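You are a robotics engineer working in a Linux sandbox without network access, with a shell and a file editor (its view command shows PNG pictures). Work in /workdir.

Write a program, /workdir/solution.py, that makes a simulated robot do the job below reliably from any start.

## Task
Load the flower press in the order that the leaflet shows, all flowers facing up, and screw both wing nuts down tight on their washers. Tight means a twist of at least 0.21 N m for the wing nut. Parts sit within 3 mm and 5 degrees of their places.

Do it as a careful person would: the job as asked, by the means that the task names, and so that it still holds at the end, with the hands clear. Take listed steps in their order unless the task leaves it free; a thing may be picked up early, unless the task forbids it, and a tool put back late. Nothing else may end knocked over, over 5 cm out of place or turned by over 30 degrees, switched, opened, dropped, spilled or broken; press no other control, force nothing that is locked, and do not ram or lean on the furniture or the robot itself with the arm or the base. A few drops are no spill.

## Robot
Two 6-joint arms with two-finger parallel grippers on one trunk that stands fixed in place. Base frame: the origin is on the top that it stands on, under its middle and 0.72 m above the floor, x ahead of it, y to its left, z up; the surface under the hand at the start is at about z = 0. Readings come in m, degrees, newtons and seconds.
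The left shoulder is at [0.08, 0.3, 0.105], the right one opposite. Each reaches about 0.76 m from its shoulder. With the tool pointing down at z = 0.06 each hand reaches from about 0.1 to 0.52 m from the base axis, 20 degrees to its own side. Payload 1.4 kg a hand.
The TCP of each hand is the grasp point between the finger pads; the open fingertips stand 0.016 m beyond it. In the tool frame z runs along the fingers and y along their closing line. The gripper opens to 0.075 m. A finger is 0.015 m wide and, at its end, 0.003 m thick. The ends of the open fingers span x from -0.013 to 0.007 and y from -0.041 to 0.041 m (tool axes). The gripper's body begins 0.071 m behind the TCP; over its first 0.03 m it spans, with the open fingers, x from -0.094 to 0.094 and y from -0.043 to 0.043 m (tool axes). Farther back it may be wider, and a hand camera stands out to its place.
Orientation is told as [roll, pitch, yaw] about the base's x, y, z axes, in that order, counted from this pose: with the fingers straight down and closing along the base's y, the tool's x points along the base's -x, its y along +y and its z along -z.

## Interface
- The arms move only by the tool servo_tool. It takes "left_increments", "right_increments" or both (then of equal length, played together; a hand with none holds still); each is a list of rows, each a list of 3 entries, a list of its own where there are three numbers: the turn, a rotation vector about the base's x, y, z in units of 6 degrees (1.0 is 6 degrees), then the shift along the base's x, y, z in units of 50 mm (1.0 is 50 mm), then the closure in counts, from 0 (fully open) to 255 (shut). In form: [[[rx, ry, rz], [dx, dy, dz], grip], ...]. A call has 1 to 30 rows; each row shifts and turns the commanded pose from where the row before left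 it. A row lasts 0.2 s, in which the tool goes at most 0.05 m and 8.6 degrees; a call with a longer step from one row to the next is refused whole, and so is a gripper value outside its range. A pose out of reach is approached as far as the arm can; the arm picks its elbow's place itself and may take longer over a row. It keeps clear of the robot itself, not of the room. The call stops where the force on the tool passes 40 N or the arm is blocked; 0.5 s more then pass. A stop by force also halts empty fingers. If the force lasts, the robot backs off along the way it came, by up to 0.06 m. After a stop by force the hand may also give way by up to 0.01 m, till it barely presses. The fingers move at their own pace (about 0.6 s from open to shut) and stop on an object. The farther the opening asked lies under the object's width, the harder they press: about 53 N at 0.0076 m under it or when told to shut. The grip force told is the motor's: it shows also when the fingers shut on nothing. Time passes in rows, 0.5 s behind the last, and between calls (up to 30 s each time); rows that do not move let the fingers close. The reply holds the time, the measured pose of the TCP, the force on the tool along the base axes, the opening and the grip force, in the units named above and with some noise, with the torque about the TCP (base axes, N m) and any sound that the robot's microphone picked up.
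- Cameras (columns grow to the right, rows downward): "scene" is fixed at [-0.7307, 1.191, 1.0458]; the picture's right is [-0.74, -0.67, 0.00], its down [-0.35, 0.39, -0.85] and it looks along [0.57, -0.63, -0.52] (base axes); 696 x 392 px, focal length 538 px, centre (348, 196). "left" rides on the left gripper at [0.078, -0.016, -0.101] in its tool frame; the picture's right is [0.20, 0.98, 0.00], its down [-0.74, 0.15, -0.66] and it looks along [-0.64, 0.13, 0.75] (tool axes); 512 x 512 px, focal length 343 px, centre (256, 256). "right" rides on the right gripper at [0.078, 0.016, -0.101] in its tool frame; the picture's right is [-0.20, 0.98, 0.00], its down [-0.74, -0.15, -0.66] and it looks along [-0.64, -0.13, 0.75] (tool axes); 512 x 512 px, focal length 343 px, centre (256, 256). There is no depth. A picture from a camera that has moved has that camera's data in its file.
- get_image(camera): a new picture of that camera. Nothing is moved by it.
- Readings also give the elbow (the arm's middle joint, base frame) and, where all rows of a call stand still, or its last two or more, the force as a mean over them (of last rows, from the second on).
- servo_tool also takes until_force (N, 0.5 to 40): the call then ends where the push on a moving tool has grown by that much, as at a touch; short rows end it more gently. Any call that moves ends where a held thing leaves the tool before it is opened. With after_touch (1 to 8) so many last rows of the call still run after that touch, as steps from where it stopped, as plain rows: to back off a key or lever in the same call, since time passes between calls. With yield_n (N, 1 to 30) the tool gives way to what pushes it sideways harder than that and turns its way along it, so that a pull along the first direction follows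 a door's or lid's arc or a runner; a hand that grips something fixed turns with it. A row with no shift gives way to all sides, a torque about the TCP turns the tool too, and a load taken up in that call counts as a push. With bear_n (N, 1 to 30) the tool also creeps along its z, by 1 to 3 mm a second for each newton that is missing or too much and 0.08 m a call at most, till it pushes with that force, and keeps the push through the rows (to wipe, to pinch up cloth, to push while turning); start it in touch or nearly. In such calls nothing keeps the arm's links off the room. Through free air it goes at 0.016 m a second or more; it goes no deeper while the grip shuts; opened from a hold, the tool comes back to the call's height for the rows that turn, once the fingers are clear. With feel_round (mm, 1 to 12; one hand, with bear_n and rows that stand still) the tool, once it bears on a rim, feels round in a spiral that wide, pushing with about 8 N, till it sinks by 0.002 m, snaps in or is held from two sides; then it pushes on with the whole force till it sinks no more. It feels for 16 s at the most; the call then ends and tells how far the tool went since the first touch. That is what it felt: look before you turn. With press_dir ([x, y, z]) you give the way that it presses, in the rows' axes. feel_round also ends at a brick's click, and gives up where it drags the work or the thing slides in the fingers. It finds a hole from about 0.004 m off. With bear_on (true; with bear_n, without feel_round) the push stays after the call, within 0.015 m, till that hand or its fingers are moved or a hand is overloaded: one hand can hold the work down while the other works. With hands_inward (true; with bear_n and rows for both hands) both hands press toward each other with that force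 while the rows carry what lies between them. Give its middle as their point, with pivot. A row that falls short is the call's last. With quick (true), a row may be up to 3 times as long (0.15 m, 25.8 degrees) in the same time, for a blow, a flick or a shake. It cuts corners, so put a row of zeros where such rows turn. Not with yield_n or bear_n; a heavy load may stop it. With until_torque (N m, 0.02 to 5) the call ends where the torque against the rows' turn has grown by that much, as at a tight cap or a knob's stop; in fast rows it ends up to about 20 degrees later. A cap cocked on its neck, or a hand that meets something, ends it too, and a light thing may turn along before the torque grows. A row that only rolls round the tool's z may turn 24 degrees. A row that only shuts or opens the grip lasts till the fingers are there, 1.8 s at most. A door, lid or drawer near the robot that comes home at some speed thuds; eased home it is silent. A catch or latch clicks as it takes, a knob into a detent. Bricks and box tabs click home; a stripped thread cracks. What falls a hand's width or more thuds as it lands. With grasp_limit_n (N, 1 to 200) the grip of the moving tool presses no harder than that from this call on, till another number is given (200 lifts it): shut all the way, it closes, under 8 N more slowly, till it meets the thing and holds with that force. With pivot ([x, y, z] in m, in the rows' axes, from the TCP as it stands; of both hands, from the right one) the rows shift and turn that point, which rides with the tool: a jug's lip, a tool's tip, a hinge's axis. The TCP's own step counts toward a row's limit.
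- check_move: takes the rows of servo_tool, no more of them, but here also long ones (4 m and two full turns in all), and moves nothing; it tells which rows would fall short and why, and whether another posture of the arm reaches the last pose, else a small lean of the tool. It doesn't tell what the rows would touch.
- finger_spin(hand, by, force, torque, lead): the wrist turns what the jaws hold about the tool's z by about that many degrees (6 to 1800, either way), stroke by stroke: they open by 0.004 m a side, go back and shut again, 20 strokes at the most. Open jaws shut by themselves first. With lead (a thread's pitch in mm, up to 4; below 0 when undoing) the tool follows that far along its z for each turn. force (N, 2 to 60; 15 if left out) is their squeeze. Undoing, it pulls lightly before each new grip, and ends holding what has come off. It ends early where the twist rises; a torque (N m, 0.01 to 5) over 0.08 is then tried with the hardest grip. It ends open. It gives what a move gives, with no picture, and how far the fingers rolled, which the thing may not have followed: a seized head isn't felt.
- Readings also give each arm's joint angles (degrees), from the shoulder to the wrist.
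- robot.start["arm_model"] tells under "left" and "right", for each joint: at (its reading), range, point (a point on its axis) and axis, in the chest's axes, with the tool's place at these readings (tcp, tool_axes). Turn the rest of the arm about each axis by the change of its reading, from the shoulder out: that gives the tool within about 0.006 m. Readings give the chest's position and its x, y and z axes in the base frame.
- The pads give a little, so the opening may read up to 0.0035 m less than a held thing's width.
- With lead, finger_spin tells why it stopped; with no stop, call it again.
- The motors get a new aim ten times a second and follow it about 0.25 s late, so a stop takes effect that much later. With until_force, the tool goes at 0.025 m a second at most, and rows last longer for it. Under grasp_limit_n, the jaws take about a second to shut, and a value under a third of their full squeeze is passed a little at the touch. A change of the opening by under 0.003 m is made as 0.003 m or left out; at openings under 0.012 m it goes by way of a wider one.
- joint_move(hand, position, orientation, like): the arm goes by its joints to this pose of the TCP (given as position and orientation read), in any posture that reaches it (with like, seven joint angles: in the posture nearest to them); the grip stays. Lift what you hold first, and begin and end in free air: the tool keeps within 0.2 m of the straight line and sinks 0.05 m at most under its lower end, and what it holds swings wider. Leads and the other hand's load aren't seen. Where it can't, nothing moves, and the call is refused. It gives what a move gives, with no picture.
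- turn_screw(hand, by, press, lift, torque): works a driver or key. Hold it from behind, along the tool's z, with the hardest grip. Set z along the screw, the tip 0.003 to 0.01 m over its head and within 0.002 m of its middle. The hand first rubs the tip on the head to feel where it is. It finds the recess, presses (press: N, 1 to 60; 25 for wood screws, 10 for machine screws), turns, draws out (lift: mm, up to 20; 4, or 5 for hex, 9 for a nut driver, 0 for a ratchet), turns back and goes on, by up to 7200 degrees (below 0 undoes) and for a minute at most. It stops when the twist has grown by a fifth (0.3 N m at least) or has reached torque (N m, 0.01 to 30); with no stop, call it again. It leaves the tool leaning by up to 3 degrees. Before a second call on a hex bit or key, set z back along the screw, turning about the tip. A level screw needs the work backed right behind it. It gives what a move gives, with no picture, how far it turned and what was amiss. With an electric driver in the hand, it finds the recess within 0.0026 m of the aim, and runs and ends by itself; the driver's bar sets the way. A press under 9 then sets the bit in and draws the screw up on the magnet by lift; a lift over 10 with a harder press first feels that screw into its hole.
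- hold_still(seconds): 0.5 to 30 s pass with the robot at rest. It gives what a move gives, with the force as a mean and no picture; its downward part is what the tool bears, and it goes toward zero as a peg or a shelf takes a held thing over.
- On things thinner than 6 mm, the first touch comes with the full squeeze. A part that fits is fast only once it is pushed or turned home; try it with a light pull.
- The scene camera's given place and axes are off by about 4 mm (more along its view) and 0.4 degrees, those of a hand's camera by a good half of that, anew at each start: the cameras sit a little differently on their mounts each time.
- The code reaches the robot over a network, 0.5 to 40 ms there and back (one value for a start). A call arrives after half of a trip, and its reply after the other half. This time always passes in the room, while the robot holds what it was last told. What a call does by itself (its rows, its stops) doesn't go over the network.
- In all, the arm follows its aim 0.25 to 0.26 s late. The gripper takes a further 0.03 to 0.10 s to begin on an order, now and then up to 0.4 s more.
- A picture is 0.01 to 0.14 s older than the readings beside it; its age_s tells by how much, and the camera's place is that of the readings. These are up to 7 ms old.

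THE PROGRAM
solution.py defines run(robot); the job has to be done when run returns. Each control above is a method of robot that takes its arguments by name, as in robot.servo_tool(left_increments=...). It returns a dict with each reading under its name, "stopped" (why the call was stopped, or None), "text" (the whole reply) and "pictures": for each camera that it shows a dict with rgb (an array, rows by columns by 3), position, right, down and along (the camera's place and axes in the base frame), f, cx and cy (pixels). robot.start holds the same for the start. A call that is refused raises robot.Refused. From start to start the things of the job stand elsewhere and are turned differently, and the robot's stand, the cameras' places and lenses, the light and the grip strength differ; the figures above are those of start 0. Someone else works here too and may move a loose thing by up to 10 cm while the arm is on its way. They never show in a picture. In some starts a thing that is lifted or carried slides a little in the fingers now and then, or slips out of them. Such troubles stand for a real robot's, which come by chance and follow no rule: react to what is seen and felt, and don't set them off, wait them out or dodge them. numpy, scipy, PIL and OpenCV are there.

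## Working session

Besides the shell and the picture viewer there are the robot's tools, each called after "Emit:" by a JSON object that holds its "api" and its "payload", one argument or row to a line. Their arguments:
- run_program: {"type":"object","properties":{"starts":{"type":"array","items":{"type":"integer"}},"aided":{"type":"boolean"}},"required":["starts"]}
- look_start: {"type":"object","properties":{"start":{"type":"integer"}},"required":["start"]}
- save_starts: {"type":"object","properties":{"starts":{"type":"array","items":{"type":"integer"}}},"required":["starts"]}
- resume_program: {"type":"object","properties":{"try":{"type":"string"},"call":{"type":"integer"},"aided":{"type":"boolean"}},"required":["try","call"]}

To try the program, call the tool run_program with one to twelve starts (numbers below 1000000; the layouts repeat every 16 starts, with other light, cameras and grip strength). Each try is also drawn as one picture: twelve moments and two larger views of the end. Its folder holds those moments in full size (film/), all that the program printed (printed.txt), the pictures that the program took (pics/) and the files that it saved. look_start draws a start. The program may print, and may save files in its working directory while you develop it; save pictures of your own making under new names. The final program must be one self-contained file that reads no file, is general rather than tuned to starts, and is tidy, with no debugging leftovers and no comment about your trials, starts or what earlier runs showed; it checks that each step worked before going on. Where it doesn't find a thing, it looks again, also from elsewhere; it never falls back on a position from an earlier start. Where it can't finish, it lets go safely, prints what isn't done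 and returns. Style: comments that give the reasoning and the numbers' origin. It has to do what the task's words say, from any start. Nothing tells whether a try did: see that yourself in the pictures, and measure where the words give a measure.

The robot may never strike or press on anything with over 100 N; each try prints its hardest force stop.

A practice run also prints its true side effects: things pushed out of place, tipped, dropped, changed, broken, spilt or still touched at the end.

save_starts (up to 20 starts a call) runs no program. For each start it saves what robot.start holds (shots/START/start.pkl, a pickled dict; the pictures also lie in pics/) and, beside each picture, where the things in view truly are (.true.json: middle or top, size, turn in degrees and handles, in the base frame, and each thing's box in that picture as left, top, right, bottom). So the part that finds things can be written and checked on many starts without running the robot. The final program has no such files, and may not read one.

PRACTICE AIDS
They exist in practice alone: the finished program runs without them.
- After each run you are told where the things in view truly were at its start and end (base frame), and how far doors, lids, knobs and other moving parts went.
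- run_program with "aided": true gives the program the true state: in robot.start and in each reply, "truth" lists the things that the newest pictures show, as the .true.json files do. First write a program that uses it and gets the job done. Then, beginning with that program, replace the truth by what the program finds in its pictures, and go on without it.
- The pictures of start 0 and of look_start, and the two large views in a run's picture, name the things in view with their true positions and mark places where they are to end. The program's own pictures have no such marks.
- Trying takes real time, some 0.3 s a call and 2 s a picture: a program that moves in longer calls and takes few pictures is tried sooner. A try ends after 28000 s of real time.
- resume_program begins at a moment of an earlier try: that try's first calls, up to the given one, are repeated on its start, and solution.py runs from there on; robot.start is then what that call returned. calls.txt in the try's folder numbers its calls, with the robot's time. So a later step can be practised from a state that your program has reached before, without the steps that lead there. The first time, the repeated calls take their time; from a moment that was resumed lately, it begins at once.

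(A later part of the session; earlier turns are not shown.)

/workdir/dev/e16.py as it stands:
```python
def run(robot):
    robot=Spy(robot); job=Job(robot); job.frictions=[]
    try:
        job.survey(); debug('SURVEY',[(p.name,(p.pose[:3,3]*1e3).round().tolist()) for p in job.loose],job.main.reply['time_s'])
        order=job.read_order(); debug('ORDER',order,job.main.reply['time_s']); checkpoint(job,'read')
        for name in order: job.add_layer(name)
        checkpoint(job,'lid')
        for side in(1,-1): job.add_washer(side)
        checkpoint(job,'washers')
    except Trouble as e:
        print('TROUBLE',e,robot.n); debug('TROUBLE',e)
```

```bash
cd /workdir/dev && ls -la && wc -l p*.py dbg.py e16.py && cat p1_geom.py p2_view.py
```

```text
total 844
drwxr-xr-x 2 agent agent   4096 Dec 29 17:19 .
drwxr-xr-x 8 agent agent   4096 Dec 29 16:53 ..
-rw-r--r-- 1 agent agent    256 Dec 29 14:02 build.py
-rw-r--r-- 1 agent agent 483630 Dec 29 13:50 cal.pkl
-rw-r--r-- 1 agent agent   3638 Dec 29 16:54 dbg.py
-rw-r--r-- 1 agent agent   1655 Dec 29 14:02 e1.py
-rw-r--r-- 1 agent agent   2688 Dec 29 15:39 e10.py
-rw-r--r-- 1 agent agent   2196 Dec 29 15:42 e11.py
-rw-r--r-- 1 agent agent   1691 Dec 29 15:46 e12.py
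-rw-r--r-- 1 agent agent   2009 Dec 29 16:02 e13.py
-rw-r--r-- 1 agent agent   1280 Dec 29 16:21 e14.py
-rw-r--r-- 1 agent agent   1430 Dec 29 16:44 e15.py
-rw-r--r-- 1 agent agent    550 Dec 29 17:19 e16.py
-rw-r--r-- 1 agent agent   1081 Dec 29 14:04 e2.py
-rw-r--r-- 1 agent agent   1414 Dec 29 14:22 e3.py
-rw-r--r-- 1 agent agent   1310 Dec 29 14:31 e4.py
-rw-r--r-- 1 agent agent    694 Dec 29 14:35 e5.py
-rw-r--r-- 1 agent agent   3950 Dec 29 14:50 e6.py
-rw-r--r-- 1 agent agent   1352 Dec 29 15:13 e7.py
-rw-r--r-- 1 agent agent   2198 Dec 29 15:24 e8.py
-rw-r--r-- 1 agent agent   3239 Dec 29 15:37 e9.py
-rw-r--r-- 1 agent agent    825 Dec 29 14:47 lg.py
-rw-r--r-- 1 agent agent   2849 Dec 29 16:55 off.py
-rw-r--r-- 1 agent agent   2871 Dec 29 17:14 p1_geom.py
-rw-r--r-- 1 agent agent  13091 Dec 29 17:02 p2_view.py
-rw-r--r-- 1 agent agent  12051 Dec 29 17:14 p3_shape.py
-rw-r--r-- 1 agent agent   3476 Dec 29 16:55 p3r_read.py
-rw-r--r-- 1 agent agent  21928 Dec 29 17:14 p4_arm.py
-rw-r--r-- 1 agent agent   7839 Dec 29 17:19 p5_parts.py
-rw-r--r-- 1 agent agent   9911 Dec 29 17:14 p5s_find.py
-rw-r--r-- 1 agent agent  19764 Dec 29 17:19 p6_job.py
-rw-r--r-- 1 agent agent  17859 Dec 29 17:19 p7_press.py
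-rw-r--r-- 1 agent agent    614 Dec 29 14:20 sheet.py
-rw-r--r-- 1 agent agent   1145 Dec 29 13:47 t1.py
-rw-r--r-- 1 agent agent    767 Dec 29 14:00 t10.py
-rw-r--r-- 1 agent agent   1044 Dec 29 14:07 t11.py
-rw-r--r-- 1 agent agent    792 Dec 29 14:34 t12.py
-rw-r--r-- 1 agent agent    650 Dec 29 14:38 t13.py
-rw-r--r-- 1 agent agent    681 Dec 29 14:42 t14.py
-rw-r--r-- 1 agent agent   3129 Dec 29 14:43 t15.py
-rw-r--r-- 1 agent agent   1766 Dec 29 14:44 t16.py
-rw-r--r-- 1 agent agent   1165 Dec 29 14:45 t17.py
-rw-r--r-- 1 agent agent   1412 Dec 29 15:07 t18.py
-rw-r--r-- 1 agent agent    241 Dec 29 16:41 t19.py
-rw-r--r-- 1 agent agent    819 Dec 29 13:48 t2.py
-rw-r--r-- 1 agent agent    597 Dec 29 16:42 t20.py
-rw-r--r-- 1 agent agent    302 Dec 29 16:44 t21.py
-rw-r--r-- 1 agent agent    976 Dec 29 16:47 t22.py
-rw-r--r-- 1 agent agent    477 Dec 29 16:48 t23.py
-rw-r--r-- 1 agent agent   1634 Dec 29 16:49 t24.py
-rw-r--r-- 1 agent agent    958 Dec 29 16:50 t25.py
-rw-r--r-- 1 agent agent    547 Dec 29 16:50 t26.py
-rw-r--r-- 1 agent agent    861 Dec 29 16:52 t27.py
-rw-r--r-- 1 agent agent    794 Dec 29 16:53 t28.py
-rw-r--r-- 1 agent agent    767 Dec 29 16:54 t29.py
-rw-r--r-- 1 agent agent   2400 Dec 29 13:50 t3.py
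-rw-r--r-- 1 agent agent    972 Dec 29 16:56 t30.py
-rw-r--r-- 1 agent agent   1214 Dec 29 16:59 t31.py
-rw-r--r-- 1 agent agent   1370 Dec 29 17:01 t32.py
-rw-r--r-- 1 agent agent   2598 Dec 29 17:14 t33.py
-rw-r--r-- 1 agent agent    947 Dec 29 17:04 t34.py
-rw-r--r-- 1 agent agent   1414 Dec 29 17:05 t35.py
-rw-r--r-- 1 agent agent   1069 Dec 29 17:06 t36.py
-rw-r--r-- 1 agent agent    923 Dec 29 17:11 t37.py
-rw-r--r-- 1 agent agent    460 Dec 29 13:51 t4.py
-rw-r--r-- 1 agent agent   1835 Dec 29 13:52 t5.py
-rw-r--r-- 1 agent agent   1841 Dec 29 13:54 t6.py
-rw-r--r-- 1 agent agent    684 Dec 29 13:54 t7.py
-rw-r--r-- 1 agent agent    723 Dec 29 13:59 t8.py
-rw-r--r-- 1 agent agent    710 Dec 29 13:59 t9.py
-rw-r--r-- 1 agent agent   1617 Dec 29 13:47 v0.py
-rw-r--r-- 1 agent agent   4041 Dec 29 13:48 v1.py
   101 p1_geom.py
   227 p2_view.py
   220 p3_shape.py
    58 p3r_read.py
   408 p4_arm.py
   149 p5_parts.py
   168 p5s_find.py
   360 p6_job.py
   357 p7_press.py
    63 dbg.py
    11 e16.py
  2122 total
import cv2
import numpy as np
from scipy.optimize import linear_sum_assignment, minimize
from scipy.spatial.transform import Rotation

# ---------------------------------------------------------------------------
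# Rigid motions, as 4 x 4 matrices. Lengths are in metres, angles in degrees
# unless they are part of a twist (rotation vector in radians, then a shift).
# ---------------------------------------------------------------------------

MM = 1e-3
EX, EY, EZ = np.eye(3)
FINGERS_DOWN = np.diag([-1.0, 1.0, -1.0])   # the tool's axes at orientation [0, 0, 0]


def frame(rot=np.eye(3), pos=(0, 0, 0)):
    out = np.eye(4)
    out[:3, :3], out[:3, 3] = rot, pos
    return out


def shift(*vec):
    return frame(pos=np.hstack(vec))


def inverse(pose):
    return frame(pose[:3, :3].T, -pose[:3, :3].T @ pose[:3, 3])


def carry(pose, points):
    return np.asarray(points, float) @ pose[:3, :3].T + pose[:3, 3]


def unit(vec):
    vec = np.asarray(vec, float)
    return vec / np.maximum(np.linalg.norm(vec, axis=-1, keepdims=True), 1e-12)


def rotation(vec):
    return cv2.Rodrigues(np.asarray(vec, float))[0]


def rotation_vector(rot):
    return Rotation.from_matrix(rot).as_rotvec()


def twisted(twist, pivot=(0, 0, 0)):
    """The motion that turns by twist[:3] about pivot and shifts by twist[3:]."""
    rot = rotation(twist[:3])
    return frame(rot, pivot - rot @ pivot + twist[3:])


def turn(axis, degrees, pivot=(0, 0, 0)):
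    return twisted(np.r_[unit(axis) * np.radians(degrees), 0, 0, 0], np.asarray(pivot, float))


def twist_between(start, goal):
    """The twist about the origin of start that takes it to goal."""
    return np.r_[rotation_vector(goal[:3, :3] @ start[:3, :3].T), goal[:3, 3] - start[:3, 3]]


def apart(a, b):
    """How far two poses are apart; a turn counts by the way that it makes at 0.1 m."""
    return np.linalg.norm(twist_between(a, b) * [0.1, 0.1, 0.1, 1, 1, 1])


def between(start, goal, share):
    return twisted(twist_between(start, goal) * share, start[:3, 3]) @ start


def angle_between(a, b):
    return np.degrees(np.arccos(np.clip(unit(a) @ unit(b), -1, 1)))


def heading(vec):
    return np.degrees(np.arctan2(vec[1], vec[0]))


def wrap(angle, period=360.0):
    return (angle + period / 2) % period - period / 2


def tool_pose(pos, yaw, pitch=0.0):
    """Fingers down at pos. A positive pitch swings the wrist over to the camera's side."""
    rot = turn(EZ, yaw)[:3, :3] @ turn(EY, -pitch)[:3, :3] @ FINGERS_DOWN
    return frame(rot, pos)


def tool_yaw(pose):
    return heading(pose[:3, 1]) - 90.0


def cross_matrix(vec):
    return np.array([[0, -vec[2], vec[1]], [vec[2], 0, -vec[0]], [-vec[1], vec[0], 0]])


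def twist_moved(arm):
    """Re-expresses a twist about a point for a point that lies by arm from it."""
    out = np.eye(6)
    out[3:, :3] = -cross_matrix(arm)
    return out


# ---------------------------------------------------------------------------
# The kit. Everything is worked out in the mat's frame: origin on the table under
# the middle of the mat, x across it (away from the robot), y along it, z up.
# The sizes are those of the parts, measured against the mat's printed grid.
# ---------------------------------------------------------------------------

MAT_HALF = np.array([0.120, 0.420])
MAT_TOP = 0.006
GRID = 0.020
RAIL_TOP = 0.015                 # the flat parts wait on low rails, clear of the mat
RAIL_ROWS = (0.145, 0.227, 0.309, 0.391, -0.145, -0.227, -0.309, -0.390)
PEDESTALS = ((-0.085, -0.025), (-0.085, -0.075))   # and the washers on short posts
PEDESTAL_TOP = 0.016
HALF_LENGTH = 0.100              # of the base, the lid, the pads and the blotters
HOLE_SPAN = 0.083                # their holes and the bolts lie this far from the middle
HOLE_RADIUS = 0.0038


# ---------------------------------------------------------------------------
# Pictures
# ---------------------------------------------------------------------------

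def sample(image, pixels):
    """Bilinear values at any array of pixel places; NaN outside the picture."""
    flat = np.clip(pixels.reshape(-1, 2), -1e4, 1e4).astype(np.float32)
    count = len(flat)
    flat = np.vstack([flat, np.zeros((1024 - count % 1024, 2), np.float32)]).reshape(-1, 1024, 2)
    out = cv2.remap(image, flat[..., 0], flat[..., 1], cv2.INTER_LINEAR,
                    borderMode=cv2.BORDER_CONSTANT, borderValue=(np.nan,) * 4)
    return out.reshape(-1, *image.shape[2:])[:count].reshape(*pixels.shape[:-1], *image.shape[2:])


def grown(mask, size):
    """A mask grown by size pixels, or shrunk if size is negative."""
    kernel = cv2.getStructuringElement(cv2.MORPH_ELLIPSE, (2 * abs(size) + 1,) * 2)
    return (cv2.dilate if size > 0 else cv2.erode)(mask.astype(np.uint8), kernel) > 0


def tukey(residual, scale):
    return np.clip(1 - (residual / scale) ** 2, 0, 1) ** 2


class View:
    """A picture and the pose of its camera (axes: right, down, along)."""

    def __init__(self, picture):
        self.rgb = np.asarray(picture["rgb"], np.float32)
        self.f = picture["f"]
        self.centre = np.array([picture["cx"], picture["cy"]]) - 0.5   # pixel middles are whole numbers
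        u, _, vt = np.linalg.svd(np.array([picture["right"], picture["down"], picture["along"]]).T)
        self.told = frame(u @ vt, picture["position"])
        self.pose = self.told
        self.tool = None             # the pose of the hand that carries the camera
        self.surprise = None         # from the expected pose to the one measured on the grid, if it was
        self.smooth = cv2.GaussianBlur(self.rgb, (0, 0), 0.8)
        red, green, blue = np.moveaxis(self.smooth + 8, 2, 0)
        # Ratios of the colour channels don't depend on how bright the light is. The mat has from
        # 0.05 (glare, in a warm light) to 0.8 of this one, white about 0, wood and card less.
        self.blueness = np.log((green + blue) / 2 / red)
        self.bluish = (self.blueness > -0.02) & (blue > green) & (blue > 45) & (red < 235)
        self.clear = np.zeros(self.rgb.shape[:2], bool)   # the pixels that the hand does not hide
        self.clear[3:-3, 3:-3] = True

    def shows(self, pixels):
        cols, rows = np.moveaxis(np.clip(pixels.round(), 0, np.array(self.clear.shape[::-1]) - 1).astype(int), -1, 0)
        return self.clear[rows, cols]

    @property
    def eye(self):
        return self.pose[:3, 3]

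    def project(self, points, pose=None):
        pose = self.pose if pose is None else pose
        local = (np.asarray(points, float) - pose[:3, 3]) @ pose[:3, :3]
        return local[..., :2] / np.maximum(local[..., 2:], 1e-3) * self.f + self.centre

    def rays(self, pixels, pose=None):
        pose = self.pose if pose is None else pose
        flat = (np.asarray(pixels, float) - self.centre) / self.f
        return np.concatenate([flat, np.ones(flat.shape[:-1] + (1,))], -1) @ pose[:3, :3].T

    def on_plane(self, pixels, height, pose=None):
        pose = self.pose if pose is None else pose
        rays = self.rays(pixels, pose)
        return pose[:3, 3] + rays * ((height - pose[2, 3]) / np.minimum(rays[..., 2:], -1e-3))

    def pixel_jacobian(self, points, normals, pivot, pose=None):
        """How far the points' images go along normals for a twist of the points about pivot."""
        pose = self.pose if pose is None else pose
        local = (points - pose[:3, 3]) @ pose[:3, :3]
        slope = np.c_[normals, -(normals * local[:, :2]).sum(1) / local[:, 2]] * (self.f / local[:, 2:])
        slope = slope @ pose[:3, :3].T
        return np.c_[np.cross(points - pivot, slope), slope]

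    def line_normals(self, points, tangents, pose=None):
        pixels = self.project(points, pose)
        along = unit(self.project(points + tangents * MM, pose) - pixels)
        return pixels, np.c_[along[:, 1], -along[:, 0]]


def bare_mat(spots):
    """Whether the blue of the mat shows at these places while the kit is laid out."""
    x, y = np.abs(spots[..., 0]), spots[..., 1]
    press = (x < 0.033) & (np.abs(y) < 0.104)   # with its cradle
    parts = (x < HALF_LENGTH) & (np.abs(y[..., None] - RAIL_ROWS).min(-1) < 0.027)
    return (x < MAT_HALF[0]) & (np.abs(y) < MAT_HALF[1]) & ~press & ~parts


class GridLines:
    """The thin light lines of the mat's grid in one picture. They give the camera's true pose
    to about 0.1 mm, where the motors' readings are off by up to 20 mm and 6 degrees."""

    def __init__(self, view):
        self.view = view
        self.palest = None           # the mat's least blueness, once its lines have been fitted
        level = cv2.GaussianBlur(np.log(view.rgb @ np.float32([0.6, 0.4, 0]) + 15), (0, 0), 1.3)
        gx, gy = cv2.Sobel(level, -1, 1, 0) / 8, cv2.Sobel(level, -1, 0, 1) / 8
        xx, yy, xy = (cv2.Sobel(level, -1, *order) / 4 for order in ((2, 0), (0, 2), (1, 1)))
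        spread = np.hypot((xx - yy) / 2, xy)
        across, along = (xx + yy) / 2 - spread, (xx + yy) / 2 + spread   # principal curvatures
        angle = 0.5 * np.arctan2(2 * xy, xx - yy) + np.pi / 2
        nx, ny = np.cos(angle), np.sin(angle)
        step = -(gx * nx + gy * ny) / np.minimum(across, -1e-9)          # to the line's crest
        inside = grown(grown(view.bluish, 1), -4) & view.clear
        grain = np.median(np.abs(along[inside])) + 1e-6 if inside.any() else 1.0
        crest = (inside & (np.abs(step * nx) < 0.55) & (np.abs(step * ny) < 0.55)
                 & (-across > 3 * grain) & (np.abs(along) < -0.5 * across))
        rows, cols = np.nonzero(crest)
        normals = np.c_[nx[crest], ny[crest]]
        pixels = np.c_[cols, rows] + step[crest, None] * normals
        # Sharpened edges have bright fringes that would pass for lines, but their two sides differ.
        one, other = (np.log(sample(view.smooth, pixels + side * normals) + 15) for side in (-5, 5))
        line = np.abs(one - other).max(1) < 0.12
        self.pixels, self.tangents = pixels[line], normals[line] @ [[0, 1], [-1, 0]]
        self.weights = np.minimum(-across[crest] / grain / 8, 1)[line]

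    def sorted_by_axis(self, pose):
        """The crest pixels that run along the grid, and which coordinate is constant on each."""
        spots = self.view.on_plane(self.pixels, MAT_TOP, pose)
        runs = np.abs(unit(self.view.on_plane(self.pixels + self.tangents, MAT_TOP, pose) - spots))
        axis = (runs[:, 0] > runs[:, 1]).astype(int)
        keep = (runs[:, :2].min(1) < 0.33) & (np.linalg.norm(spots - pose[:3, 3], axis=1) < 0.55)
        return self.pixels[keep], axis[keep], self.weights[keep]

    def search(self, pose):
        """Like fit, from a rough pose: first finds the tilt, turn and height at which the lines
        repeat every 20 mm."""
        pixels, axis, weights = self.sorted_by_axis(pose)
        if len(pixels) < 200:
            return None
        some = np.linspace(0, len(pixels) - 1, 700).astype(int)
        rays, axis, weights = self.view.rays(pixels[some], pose), axis[some], weights[some]
        weights = np.stack([weights * (axis == 0), weights * (axis == 1)], 1).astype(np.complex64)
        # Steps of 1.75 degrees and 2 % keep the lines within a third of a square over the picture.
        heights = (pose[2, 3] - MAT_TOP) * np.exp(np.arange(-0.14, 0.141, 0.02))
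        steps = np.radians(np.arange(-8.75, 8.8, 1.75))
        best = (0.0,)
        for vec in np.stack(np.meshgrid(steps, steps, steps), -1).reshape(-1, 3):
            turned = rays @ rotation(vec).T
            slope = np.where(axis, turned[:, 1], turned[:, 0]) / -turned[:, 2]
            phase = (2 * np.pi / GRID * np.outer(heights, slope)).astype(np.float32)
            sums = (np.cos(phase) + 1j * np.sin(phase)) @ weights
            k = np.abs(sums).sum(1).argmax()
            if np.abs(sums[k]).sum() > best[0]:
                best = (np.abs(sums[k]).sum(), vec, heights[k], -np.angle(sums[k]) / (2 * np.pi) * GRID)
        _, vec, height, place = best
        place = place + np.round((pose[:2, 3] - place) / GRID) * GRID
        return self.fit(frame(rotation(vec) @ pose[:3, :3], [*place, height + MAT_TOP]))

    def fit(self, pose):
        """Refines a pose that is good to a third of a square. Returns it with its information
        matrix (for a twist about the camera), or None if the lines don't bear it out."""
        pixels, axis, weights = self.sorted_by_axis(pose)
        if len(pixels) < 150:
            return None
        index, tangents = np.arange(len(axis)), np.eye(3)[1 - axis]
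        damping = np.diag([np.radians(2) ** -2] * 3 + [0.01 ** -2] * 3)
        for scale in (8, 6, 4, 2.5, 1.5, 1.2, 1.0, 1.0):
            spots = self.view.on_plane(pixels, MAT_TOP, pose)
            spots[index, axis] = np.round(spots[index, axis] / GRID) * GRID
            expected, normals = self.view.line_normals(spots, tangents, pose)
            miss = ((pixels - expected) * normals).sum(1)
            trust = weights * tukey(miss, scale) * (np.abs(spots[:, :2]) < MAT_HALF - 0.005).all(1)
            jac = -self.view.pixel_jacobian(spots, normals, pose[:3, 3], pose)
            normal = jac.T @ (jac * trust[:, None])
            pose = twisted(np.linalg.solve(normal + damping, jac.T @ (trust * miss)), pose[:3, 3]) @ pose
        # Chance alone puts about a sixth of the weight within a pixel of a line; a true fit 0.7.
        if trust.sum() < 0.45 * weights.sum() or min(trust[axis == 0].sum(), trust[axis == 1].sum()) < 25:
            return None
        self.palest = np.percentile(sample(self.view.blueness, pixels[trust > 0.3]), 5)
        return pose, normal   # as if each pixel were good to 1 px: neighbours' errors go together

    def right_square(self, pose):
        """The grid repeats, so it leaves whole squares open. The mat's outline, the press and the rows
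        of parts settle that. Returns None unless one choice leads the rest by 150 sampled pixels."""
        view = self.view
        pixels = np.stack(np.meshgrid(np.arange(2, 512, 4), np.arange(2, 512, 4)), -1).reshape(-1, 2)
        pixels = pixels[view.shows(pixels) & (view.smooth[pixels[:, 1], pixels[:, 0]].max(1) > 25)]
        votes = np.clip((view.blueness[pixels[:, 1], pixels[:, 0]] - (0.7 * self.palest - 0.04)) / 0.05, -1, 1)
        spots = view.on_plane(pixels, 0.012, pose)[:, :2]   # between the mat's height and the parts'
        steps = np.arange(-4, 5) * GRID
        scores = sorted((votes[bare_mat(spots + [dx, dy])].sum(), dx, dy) for dx in steps for dy in steps)
        return self.fit(shift(*scores[-1][1:], 0) @ pose) if scores[-1][0] - scores[-2][0] > 150 else None


def find_mat(scene):
    """The mat's pose in the base frame, to a centimetre or two, from the fixed camera: where the
    pattern of dark blue between light parts fits best, seen from above. None if it fits nowhere."""
    cell = 0.004
    xs, ys = np.arange(-0.15, 0.75, cell), np.arange(-1.0, 1.0, cell)
    ground = np.stack(np.broadcast_arrays(xs[:, None], ys[None, :], 0.012), -1)
    rgb = np.log(np.nan_to_num(sample(scene.smooth, scene.project(ground)), nan=100) + 15)
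    darkness = cv2.GaussianBlur(rgb[..., 0], (0, 0), 0.05 / cell) - rgb[..., 0]
    votes = np.clip(darkness, -0.4, 0.4) + np.clip(rgb[..., 2] - rgb[..., 0], -0.1, 0.4)
    reach = int(np.hypot(*MAT_HALF) / cell) + 8
    grid = np.stack(np.meshgrid(*[np.arange(-reach, reach + 1) * cell] * 2, indexing="ij"), -1)
    best = (-np.inf,)
    for yaw in np.arange(-30, 30.1, 1.0):
        spots = grid @ turn(EZ, yaw)[:2, :2]
        blue, near = bare_mat(spots), (np.abs(spots) < MAT_HALF + 0.025).all(-1)
        pattern = blue / blue.sum() - (near & ~blue) / (near & ~blue).sum()
        score = cv2.filter2D(votes, -1, pattern.astype(np.float32), borderType=cv2.BORDER_CONSTANT)
        i, j = np.unravel_index(score.argmax(), score.shape)
        best = max(best, (score[i, j], yaw, xs[i], ys[j]))
    return shift(best[2], best[3], 0) @ turn(EZ, best[1]) if best[0] > 0.15 else None
```

```bash
cd /workdir/dev && cat p4_arm.py dbg.py e16.py
```

```text
# ---------------------------------------------------------------------------
# The arms
# ---------------------------------------------------------------------------

class Trouble(Exception):
    """A step has failed in a way that its own retries could not put right."""


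class Lost(Trouble):
    """A part is not where it was believed to be, in the hand or on the table."""

    def __init__(self, part, what):
        super().__init__(f"the {part.name} {what}")
        self.part = part


MAX_OPENING = 0.075
JOINT_MARGIN = 3.0               # degrees
CARRY_HEIGHT = 0.095             # of the TCP: a held part then clears the bolts by 20 mm
HOVER = 0.020                    # the last look before a grip is taken from this far above it
CLEAR_OF_MAST = 0.18             # from this x on, in the base frame, the hand may stand at any yaw
BODY_ROW = 385                   # from this row on, a hand's camera sees the gripper's body
TURNING = [0, 1, 3, 4, 5, 6]     # the third of the seven listed joints is a dummy
# How far each joint usually stays behind its aim through friction, in degrees.
STICTION = np.radians([0.06, 0.18, 0.16, 0.42, 0.46, 0.58])
WRIST = np.arange(6) > 2
# The left hand camera in its tool's frame, as the pictures tell it; the right one is its mirror image.
LEFT_CAMERA = frame(np.array([[0.2028, -0.7385, -0.6430], [0.9792, 0.1530, 0.1332], [0.0, -0.6566, 0.7542]]),
                    [0.0782, -0.0162, -0.1010])

# What stands between the motors' readings and the true pose: usual value and spread of each figure.
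OFFSET, PLAY, SAG, MOUNT, FOOT = (slice(6 * k, 6 * k + 6) for k in range(5))
FAULT_MEAN = np.r_[np.zeros(6),                                        # the joints' zeros
                   np.radians([-0.12, -0.04, 0, -0.04, -0.05, -0.08]),  # slack in the gears
                   np.radians([0, 1.6, 0, 5.5, 6.5, 0]),                # sag, per metre of lever
                   np.zeros(6),                                        # the camera on its mount
                   np.radians([0, -0.9, 0]), 0, 0, 0]                  # the arm's foot against the mat
FAULT_SPREAD = np.r_[np.radians([2.0, 2.0, 2.5, 3.0, 3.0, 4.0]), np.radians([0.04] * 6),
                     np.radians([0.01, 1.5, 2.0, 2.0, 2.0, 2.0]), np.radians([0.25] * 3), [0.05 * MM] * 3,
                     np.radians([0.5, 0.5, 2.0]), 0.025, 0.025, 0.006]
UNEXPLAINED = np.r_[np.radians([0.12] * 3), [0.4 * MM] * 3]   # what these figures leave over


class Kinematics:
    """One arm's joints as the robot describes them, in the base frame."""

    def __init__(self, model, chest):
        self.rest = np.radians(np.array(model["at"])[TURNING])
        self.limits = np.radians(np.array(model["range"])[TURNING])
        self.points = carry(chest, np.array(model["point"])[TURNING])
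        self.axes = unit(np.array(model["axis"])[TURNING] @ chest[:3, :3].T)
        self.tool = chest @ frame(Rotation.from_matrix(np.array(model["tool_axes"]).T).as_matrix(), model["tcp"])

    @staticmethod
    def chain(points, axes, angles):
        """Turns each joint by its angle. Returns the last link's motion and the moved joints."""
        motion, new_points, new_axes = np.eye(4), [], []
        for point, axis, angle in zip(points, axes, angles):
            new_points.append(motion[:3, :3] @ point + motion[:3, 3])
            new_axes.append(motion[:3, :3] @ axis)
            rot = rotation(axis * angle)
            motion = motion @ frame(rot, point - rot @ point)
        return motion, np.array(new_points), np.array(new_axes)

    def forward(self, joints):
        motion, points, axes = self.chain(self.points, self.axes, joints - self.rest)
        return motion @ self.tool, points, axes

    @staticmethod
    def jacobian(points, axes, pivot):
        return np.c_[axes, np.cross(axes, pivot - points)].T

    def solve(self, goal, seed):
        """The joint angles for a pose, in the posture of seed, and whether they reach it."""
        joints = seed.copy()
        scale = np.r_[[0.2] * 3, 1, 1, 1]
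        for _ in range(60):
            tool, points, axes = self.forward(joints)
            miss = twist_between(tool, goal) * scale
            if np.linalg.norm(miss) < 0.05 * MM:
                break
            jac = self.jacobian(points, axes, tool[:3, 3]) * scale[:, None]
            step = np.linalg.solve(jac.T @ jac + 1e-5 * np.eye(6), jac.T @ miss)
            joints += step / max(1.0, np.abs(step).max() / 0.35)
        joints[5] = wrap(joints[5], 2 * np.pi)
        return joints, np.linalg.norm(miss) < MM

    def slack(self, joints):
        """Degrees to the nearest joint limit."""
        return np.degrees(np.minimum(joints - self.limits[:, 0], self.limits[:, 1] - joints).min())


class Arm:
    """One arm, driven in true poses in the mat's frame. Every picture of the grid is a measurement
    of where the hand really is; from these it keeps learning how the readings err."""

    def __init__(self, robot, hand, mat):
        self.robot, self.hand = robot, hand
        self.side = 1 if hand == "left" else -1
        self.to_mat = inverse(mat)
        start = robot.start
        self.kin = Kinematics(start["arm_model"][hand],
                              frame(np.array(start["chest axes"]).T, start["chest position"]))
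        mirror = np.diag([1.0, self.side, 1.0, 1.0])
        self.mount = mirror @ LEFT_CAMERA @ np.diag([self.side, 1.0, 1.0, 1.0])
        self.faults = FAULT_MEAN.copy()
        self.fixes = []              # the measurements so far
        self.last_fix = None         # (told pose, what the model left unexplained there)
        self.seen_mount = self.mount # the mount as the fingertips in the pictures show it
        self.tip_views = []
        self.grip = 0
        self.load = None             # the part in the hand
        self.play = np.zeros(6)      # on which side of its slack each joint lies, -1 to 1
        self.told = None
        self.take(start)
        self.aim = self.told         # the commanded pose

    # -- readings ------------------------------------------------------------

    def take(self, reply):
        self.reply = reply
        told = frame(Rotation.from_euler("xyz", reply[self.hand + "_orientation"], degrees=True).as_matrix()
                     @ FINGERS_DOWN, reply[self.hand + "_position"])
        joints = np.radians(np.array(reply[self.hand + "_joint angles"])[TURNING])
        if self.told is not None:
            moved = joints - self.joints
            if np.abs(moved).max() < np.radians(3):   # the pose is told more finely than the angles
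                moved = np.linalg.solve(self.jacobian(), twist_between(self.told, told))
            self.play = np.clip(self.play + moved / np.radians(0.15), -1, 1)
        self.told, self.joints = told, joints
        self.opening = reply[self.hand + "_gripper_width"]
        self.squeeze = reply[self.hand + "_finger_force"]
        self.force = self.to_mat[:3, :3] @ reply[self.hand + "_force"]
        self.torque = self.to_mat[:3, :3] @ reply[self.hand + "_wrist_torque"]
        return reply

    def jacobian(self):
        return self.kin.jacobian(*self.kin.forward(self.joints)[1:], self.told[:3, 3])

    # -- from readings to true poses -----------------------------------------

    def posture(self, joints, play):
        """The joints' places and axes, and the levers on which the arm's weight acts at them."""
        tool, points, axes = self.kin.forward(joints)
        hand = (points[5] + tool[:3, 3]) / 2
        weights_at = np.array([hand, 0.3 * points[2] + 0.35 * (points[3] + hand), (points[3] + hand) / 2,
                               hand, hand, hand])
        return points, axes, (np.cross(weights_at - points, -EZ) * axes).sum(1), play

    def distortion(self, posture):
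        """The motion that takes a told pose to the true one, and the true joints."""
        points, axes, levers, play = posture
        errors = self.faults[OFFSET] + self.faults[PLAY] * play + self.faults[SAG] * levers
        motion, points, axes = self.kin.chain(points, axes, errors)
        foot = self.to_mat @ twisted(self.faults[FOOT], self.kin.points[0])
        return foot @ motion, carry(foot, points), axes @ foot[:3, :3].T

    @property
    def camera(self):
        """The camera's true pose in the tool's frame."""
        return twisted(self.faults[MOUNT], TIP * EZ) @ self.seen_mount

    def refit(self):
        """Gauss-Newton on all measurements, the newer ones counting more."""
        for _ in range(4 if len(self.fixes) < 4 else 1):
            normal = np.diag(FAULT_SPREAD ** -2.0)
            slope = normal @ (FAULT_MEAN - self.faults)
            for age, (told, posture, seen, information) in enumerate(reversed(self.fixes[-60:])):
                motion, points, axes = self.distortion(posture)
                camera = motion @ told @ self.camera
                joints = self.kin.jacobian(points, axes, camera[:3, 3])
                foot = twist_moved(camera[:3, 3] - points[0]) @ np.kron(np.eye(2), self.to_mat[:3, :3])
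                tool = motion @ told
                mount = twist_moved(camera[:3, 3] - carry(tool, TIP * EZ)) @ np.kron(np.eye(2), tool[:3, :3])
                jac = np.hstack([joints, joints * posture[3], joints * posture[2], mount, foot])
                miss = twist_between(camera, seen)
                weight = information / (1 + age / 15)
                if len(self.fixes) > 4:
                    weight = weight / (1 + miss @ information @ miss / 40)
                normal += jac.T @ weight @ jac
                slope += jac.T @ weight @ miss
            self.faults = self.faults + np.linalg.solve(normal, slope)

    def find_fingertips(self, picture):
        """The camera sits up to 5 mm off its told place. The open fingertips in its pictures show
        where; several pictures are used, since a dark background can hide a dark finger."""
        view = View(picture)
        view.pose = self.mount
        self.tip_views.append(view)
        guesses = [shift(x, 0, z) for x in (-2.5 * MM, 2.5 * MM) for z in (-2.5 * MM, 2.5 * MM)]
        fit = best_fit(finger_shape(self.opening, [(0, 2)]), guesses, self.tip_views,
                       [0, 0, 0.3] + [4 * MM] * 3, (8, 5, 3, 2, 1.5, 1.5),
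                       ignore=lambda points, *_: points[:, 2] < points[:, 2].max() - 8 * MM)
        self.seen_mount = inverse(fit.pose) @ self.mount

    def correction(self, told):
        """Close to where the last picture was taken, what the model left over there still applies."""
        if self.last_fix is None:
            return np.eye(4)
        there, leftover, pivot = self.last_fix
        away = twist_between(there, told)
        share = np.exp(-np.sum(away[3:] ** 2) / 0.08 ** 2 - np.sum(away[:3] ** 2) / np.radians(50) ** 2)
        return twisted(leftover * share, pivot)

    @property
    def pose(self):
        """The tool's true pose now."""
        return self.correction(self.told) @ self.distortion(self.posture(self.joints, self.play))[0] @ self.told

    def told_for(self, goal, seed=None):
        """The reading at which the tool truly is at goal, its joint angles, and if it is in reach."""
        told = self.told @ inverse(self.pose) @ goal
        joints = seed = self.joints if seed is None else seed
        for _ in range(3):
            joints, reached = self.kin.solve(told, joints)
            play = np.clip(self.play + (joints - seed) / np.radians(0.15), -1, 1)
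            told = inverse(self.correction(told) @ self.distortion(self.posture(joints, play))[0]) @ goal
        return told, joints, reached

    def room(self, goal):
        """Degrees to the nearest joint limit at goal; negative if it is out of reach."""
        _, joints, reached = self.told_for(goal)
        return self.kin.slack(joints) if reached else -90.0

    def look(self, afresh=False):
        """A new picture, with its true pose if enough of the grid shows in it. With afresh, the pose
        is found without trusting the model, which needs the kit as it is laid out at first."""
        picture = self.robot.get_image(camera=self.hand)["pictures"][self.hand]
        if len(self.tip_views) < 5 and self.opening > MAX_OPENING - MM:
            self.find_fingertips(picture)
        view = View(picture)
        told = view.told @ inverse(self.mount)
        posture = self.posture(self.joints, self.play)
        view.tool = self.correction(told) @ self.distortion(posture)[0] @ told
        view.pose = view.tool @ self.camera
        view.clear &= ~grown(finger_shape(self.opening).mask(view, view.tool), 3)
        view.clear[BODY_ROW:] = False
        grid = GridLines(view)
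        if afresh:
            found = grid.search(view.pose)
            found = found and grid.right_square(found[0])
        else:
            found = grid.fit(view.pose) or len(grid.pixels) > 800 and grid.search(view.pose)
        if found:
            seen, information = found
            view.surprise = twist_between(view.pose, seen)
            self.fixes.append((told, posture, seen,
                               np.linalg.inv(np.linalg.inv(information) + np.diag(UNEXPLAINED ** 2))))
            self.refit()
            expected = self.distortion(posture)[0] @ told @ self.camera
            # Where little of the grid shows, the model has its say in the directions that it leaves open.
            prior = np.diag((2 * UNEXPLAINED) ** -2.0)
            leftover = np.linalg.solve(information + prior, information @ twist_between(expected, seen))
            self.last_fix = (told, leftover, expected[:3, 3])
            view.pose = twisted(leftover, expected[:3, 3]) @ expected
            view.tool = view.pose @ inverse(self.camera)
        return view

    # -- motion --------------------------------------------------------------

    def row(self, before, aim):
        step = twist_between(before, aim)
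        return [(np.degrees(step[:3]) / 6).tolist(), (step[3:] / 0.05).tolist(), self.grip]

    def play_rows(self, aims, **options):
        rows = [self.row(*pair) for pair in zip([self.aim] + aims, aims)]
        try:
            reply = self.take(self.robot.servo_tool(**{self.hand + "_increments": rows}, **options))
        except self.robot.Refused as refusal:
            raise Trouble(f"a move of the {self.hand} arm was refused: {refusal}") from refusal
        short = "out of reach" in reply["text"]
        self.aim = self.told if reply["stopped"] or short else aims[-1]
        if short:
            raise Trouble(f"the {self.hand} arm cannot follow its path")
        return reply["stopped"]

    @property
    def holds(self):
        return self.squeeze > 1.0 and self.opening > 3 * MM

    def send(self, aims, **options):
        """Plays a list of aims (told poses) as rows. Returns why it stopped early, or None."""
        for first in range(0, len(aims), 30):
            stopped = self.play_rows(aims[first:first + 30], **options)
            if self.load and (stopped or not self.holds):
                self.play_rows([self.aim] * 4)   # empty fingers go on closing
                if not self.holds:
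                    part, self.load = self.load, None
                    part.pose = self.pose @ part.in_hand
                    raise Lost(part, f"has slipped out of the {self.hand} hand")
            if stopped:
                return stopped
        return None

    def line_to(self, aim, joints, pace):
        """Aims along a straight line, easing in and out, with the wrist turning the way its range allows."""
        start, by_joints = self.aim, np.degrees((joints - self.joints)[[0, 5]] @ self.kin.axes[[0, 5], 2])
        yaw = by_joints + wrap(tool_yaw(aim) - tool_yaw(start) - by_joints)
        lean = rotation_vector((turn(EZ, yaw) @ start)[:3, :3].T @ aim[:3, :3])
        way = aim[:3, 3] - start[:3, 3]
        span = max(np.linalg.norm(way) / min(pace * 0.2, 0.045), (abs(yaw) + np.degrees(np.linalg.norm(lean))) / 8)
        count = int(np.ceil(span - 1e-6))
        shares = np.r_[0.5, np.ones(count - 1), 0.5] if count > 1 else np.ones(1)
        return [shift(way * share) @ turn(EZ, yaw * share, start[:3, 3]) @ start @ frame(rotation(lean * share))
                for share in np.cumsum(shares) / shares.sum()]

    def move(self, goal, pace=0.2, rest=1, **options):
        """Straight to a true pose at pace m/s."""
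        told, joints, reached = self.told_for(goal)
        if not reached or self.kin.slack(joints) < 0:
            raise Trouble(f"the {self.hand} hand does not reach {np.round(goal[:3, 3], 3)}")
        return self.steer(told, joints, pace, rest, **options)

    def steer(self, told, joints, pace, rest, **options):
        """Straight to a told pose. Each joint is aimed past its goal by what friction will keep it
        behind, which brings the hand within a millimetre or two."""
        jac = self.kin.jacobian(*self.kin.forward(joints)[1:], told[:3, 3])
        wanted = joints - self.joints
        if np.abs(wanted).max() < np.radians(3):
            wanted = np.linalg.solve(jac, twist_between(self.told, told))
        # A wrist joint that sticks can't make a very small step: the first three joints make up for it.
        idle = WRIST & (np.abs(wanted) < STICTION / 2)
        change = np.where(idle, -wanted, 0)
        change[:3] = -np.linalg.solve(jac[3:, :3], jac[3:] @ change)
        behind = np.clip(np.linalg.solve(self.jacobian(), twist_between(self.told, self.aim)), -0.01, 0.01)
        kept = np.where(WRIST, 0.5 * idle, 0.55 ** len(self.line_to(told, joints, pace)))
        lead = np.clip((wanted + change) * np.where(WRIST, 2, 0.35), -STICTION, STICTION) + kept * behind
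        aim = twisted(jac @ (change + lead), told[:3, 3]) @ told
        stopped = self.send(self.line_to(aim, joints, pace) + [aim] * rest, **options)
        if stopped and not options:
            raise Trouble(f"the {self.hand} arm was stopped: {stopped}")
        return stopped

    def settle(self, goal, points=TIP * EZ, level=0.5 * MM, height=0.8 * MM, tries=12):
        """Every move scatters by about 0.7 mm, so try again until the given points of the tool are
        within level of their goal sideways and within height of it vertically."""
        for attempt in range(tries + 1):
            off = np.atleast_2d(carry(self.pose, points) - carry(goal, points))
            miss = max(np.linalg.norm(off[:, :2], axis=1).max() / level, np.abs(off[:, 2]).max() / height)
            if miss < 1 + 0.05 * attempt or attempt == tries:
                return miss
            self.move(goal, 0.05)

    def follow(self, goals, **options):
        """Through a chain of true poses, one to a row, with leads as in move."""
        aims, before, lead = [], self.joints, np.zeros(6)
        for goal in goals:
            told, joints, _ = self.told_for(goal, before)
            lead = np.clip(lead + 2 * (joints - before), -STICTION, STICTION)
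            jac = self.kin.jacobian(*self.kin.forward(joints)[1:], told[:3, 3])
            aims.append(twisted(jac @ lead, told[:3, 3]) @ told)
            before = joints
        return self.send(aims, **options)

    def over(self, pose):
        """The pose from which the hand goes down to a pose: at carrying height and about upright, clear
        of the robot's mast, and nearer to the shoulder if the wrist can't stay upright so far out."""
        pitch = np.clip(np.degrees(np.arctan2(pose[2, 0], -pose[2, 2])), 0, 20)
        spot = carry(inverse(self.to_mat), pose[:3, 3])
        spot[0] = max(spot[0], CLEAR_OF_MAST)
        out = (spot - self.kin.points[0]) * [1, 1, 0]
        poses = [tool_pose([*carry(self.to_mat, spot - back * unit(out))[:2], max(CARRY_HEIGHT, pose[2, 3])],
                           tool_yaw(pose), pitch) for back in np.arange(0, max(np.linalg.norm(out) - 0.3, MM), 0.03)]
        return next((over for over in poses if self.room(over) > JOINT_MARGIN), poses[0])

    def way_up(self, pose):
        """The poses by which the hand leaves a pose: first straight up, if it is to go sideways or right itself."""
        over = self.over(pose)
        aside = apart(shift(0, 0, over[2, 3] - pose[2, 3]) @ pose, over) > 0.012
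        return [shift(0, 0, HOVER) @ pose] * bool(aside and pose[2, 3] < CARRY_HEIGHT - HOVER) + [over]

    def rise(self):
        way = self.way_up(self.pose)
        if apart(self.pose, way[-1]) > 8 * MM:
            for pose in way:
                self.move(pose, 0.1, rest=0)

    def travel(self, goal):
        """Up, across and down to goal."""
        if apart(shift(0, 0, goal[2, 3] - self.pose[2, 3]) @ self.pose, goal) > 0.012:
            self.rise()
            over = self.over(goal)
            if apart(over, goal) > 8 * MM:
                self.move(over, rest=0)
        self.move(goal, 0.1 if goal[2, 3] < CARRY_HEIGHT - 5 * MM else 0.2)

    def swing(self, degrees):
        """To the posture that it had at the start, swung outward about the shoulder."""
        joints = self.kin.rest + np.radians(degrees * self.side * np.sign(self.kin.axes[0, 2])) * np.eye(6)[0]
        told = self.kin.forward(joints)[0]
        if apart(self.told, told) > 0.01:
            self.steer(told, joints, 0.2, 0)

    def follows(self, poses):
        """Whether the robot itself finds the way through these poses clear of its own body."""
        aims = [self.aim] + [self.told_for(pose)[0] for pose in self.way_up(self.pose) + poses]
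        rows = [self.row(*pair) for pair in zip(aims, aims[1:])]
        return "fall short" not in self.robot.check_move(**{self.hand + "_increments": rows})["text"]

    def aim_opening(self, opening):
        """Sets the opening that the fingers go to during the next rows."""
        self.grip = int(round(np.clip(255 * (1 - opening / MAX_OPENING), 0, 255)))

    def set_opening(self, opening, **options):
        self.aim_opening(opening)
        self.send([self.aim], **options)
import pickle,sys
np.set_printoptions(linewidth=200,suppress=True,precision=2)
def show(t): return np.r_[np.degrees(t[:3]),t[3:]*1e3]
def sp(T): return show(twist_between(np.eye(4),T))
DBG=open('debug.txt','w')
def debug(*a): print('[%d #%d]'%(len(LOG)-1,SPY[0].n),*a,file=DBG,flush=True)
SPY=[]
class Spy:
    def __init__(s,robot): s.r=robot; s.start=robot.start; s.Refused=robot.Refused; s.f=open('replies.txt','w'); s.n=0; s.truth=None; SPY.append(s)
    def __getattr__(s,name):
        fn=getattr(s.r,name)
        def call(**k):
            r=fn(**k); s.n+=1
            if r.get('truth'): s.truth=r['truth']
            a={x:(np.round(np.sum([np.r_[np.array(w[0])*6,np.array(w[1])*50] for w in y],0),2).tolist(),len(y),y[-1][2]) if x.endswith('increments') else y for x,y in k.items()}
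            other='right_' if 'left' in str(k) else 'left_'
            s.f.write('#%d %s %s\n   stopped=%r %s\n'%(s.n,name,a,r.get('stopped'),' | '.join(l for l in r['text'].split('\n') if not l.startswith((other,'chest')) and 'elbow:' not in l) if name!='get_image' else '')); s.f.flush()
            return r
        return call
REAL_LOOK=Arm.look
LOG=[]; LOGF=open('log.pkl','wb')
def look(a,afresh=False,tag=''):
    v=REAL_LOOK(a,afresh); tag=tag or sys._getframe(1).f_code.co_name; v.fixed=v.surprise is not None; v.n=len(LOG)
    if afresh or not v.fixed or np.abs(show(v.surprise)).max()>2.5: debug('look',len(LOG),a.hand[0],tag,show(v.surprise) if v.fixed else 'UNFIXED')
    d=dict(tag=tag,hand=a.hand,rgb=cv2.imencode('.png',v.rgb.astype(np.uint8))[1],fixed=v.fixed,f=v.f,centre=v.centre,pose=v.pose,tool=v.tool,opening=a.opening,truth=getattr(a.robot,'truth',None)); pickle.dump(d,LOGF); LOGF.flush(); LOG.append(0); return v
Arm.look=look
def spy(a,target,dist,yaw,pitch,pixel=(256,110)):
    T=tool_pose((0,0,0),yaw,pitch); C=T@a.camera
    ray=unit(C[:3,:3]@np.r_[(np.array(pixel)-256)/343,1])
    return shift(np.array(target)-dist*ray-C[:3,3])@T
def things(robot,name):
    t=robot.truth; t=t['things'] if isinstance(t,dict) else t
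    return [x for x in t if name in x['name'] and x['centre'][2]>-.02]
def flat(o,depth=0):
    """objects -> plain data"""
    if isinstance(o,(Arm,)): return ('Arm',o.hand)
    return o
def checkpoint(job,name):
    """Saves the job's state; resume at call SPY[0].n."""
    import io
    class P(pickle.Pickler):
        def persistent_id(s,o):
            if isinstance(o,Spy): return 'robot'
            if isinstance(o,type) and globals().get(o.__name__) is o: return 'c:'+o.__name__
            for k in('SHEET','BOARD','NUT','WASHER'):
                if o is globals()[k]: return 'c:'+k
    def plain(o):
        return o
    for a in job.arms: a.reply={k:v for k,v in a.reply.items() if k!='pictures'}; a.tip_views=[None]*len(a.tip_views)
    with open('ck_%s.pkl'%name,'wb') as f: P(f,protocol=2).dump((SPY[0].n,job))
    debug('checkpoint',name,SPY[0].n)
def restore(robot,path):
    class U(pickle.Unpickler):
        def persistent_load(s,k): return robot if k=='robot' else globals()[k[2:]]
    n,job=U(open(path,'rb')).load(); robot.n=n
    return job
REAL_PLAY=Arm.play_rows; MOVF=open('moves.pkl','wb')
def play_rows(a,aims,**o):
    before=(a.aim,a.told,a.joints)
    try: return REAL_PLAY(a,aims,**o)
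    finally:
        pickle.dump(dict(n=SPY[0].n,hand=a.hand,before=before,aims=aims[-4:],count=len(aims),told=a.told,joints=a.joints,options=o,force=a.force,torque=a.torque,stopped=a.reply['stopped'],load=a.load.name if a.load else None,by=sys._getframe(2).f_code.co_name+'/'+sys._getframe(3).f_code.co_name,t=a.reply['time_s']),MOVF); MOVF.flush()
Arm.play_rows=play_rows
def run(robot):
    robot=Spy(robot); job=Job(robot); job.frictions=[]
    try:
        job.survey(); debug('SURVEY',[(p.name,(p.pose[:3,3]*1e3).round().tolist()) for p in job.loose],job.main.reply['time_s'])
        order=job.read_order(); debug('ORDER',order,job.main.reply['time_s']); checkpoint(job,'read')
        for name in order: job.add_layer(name)
        checkpoint(job,'lid')
        for side in(1,-1): job.add_washer(side)
        checkpoint(job,'washers')
    except Trouble as e:
        print('TROUBLE',e,robot.n); debug('TROUBLE',e)
```

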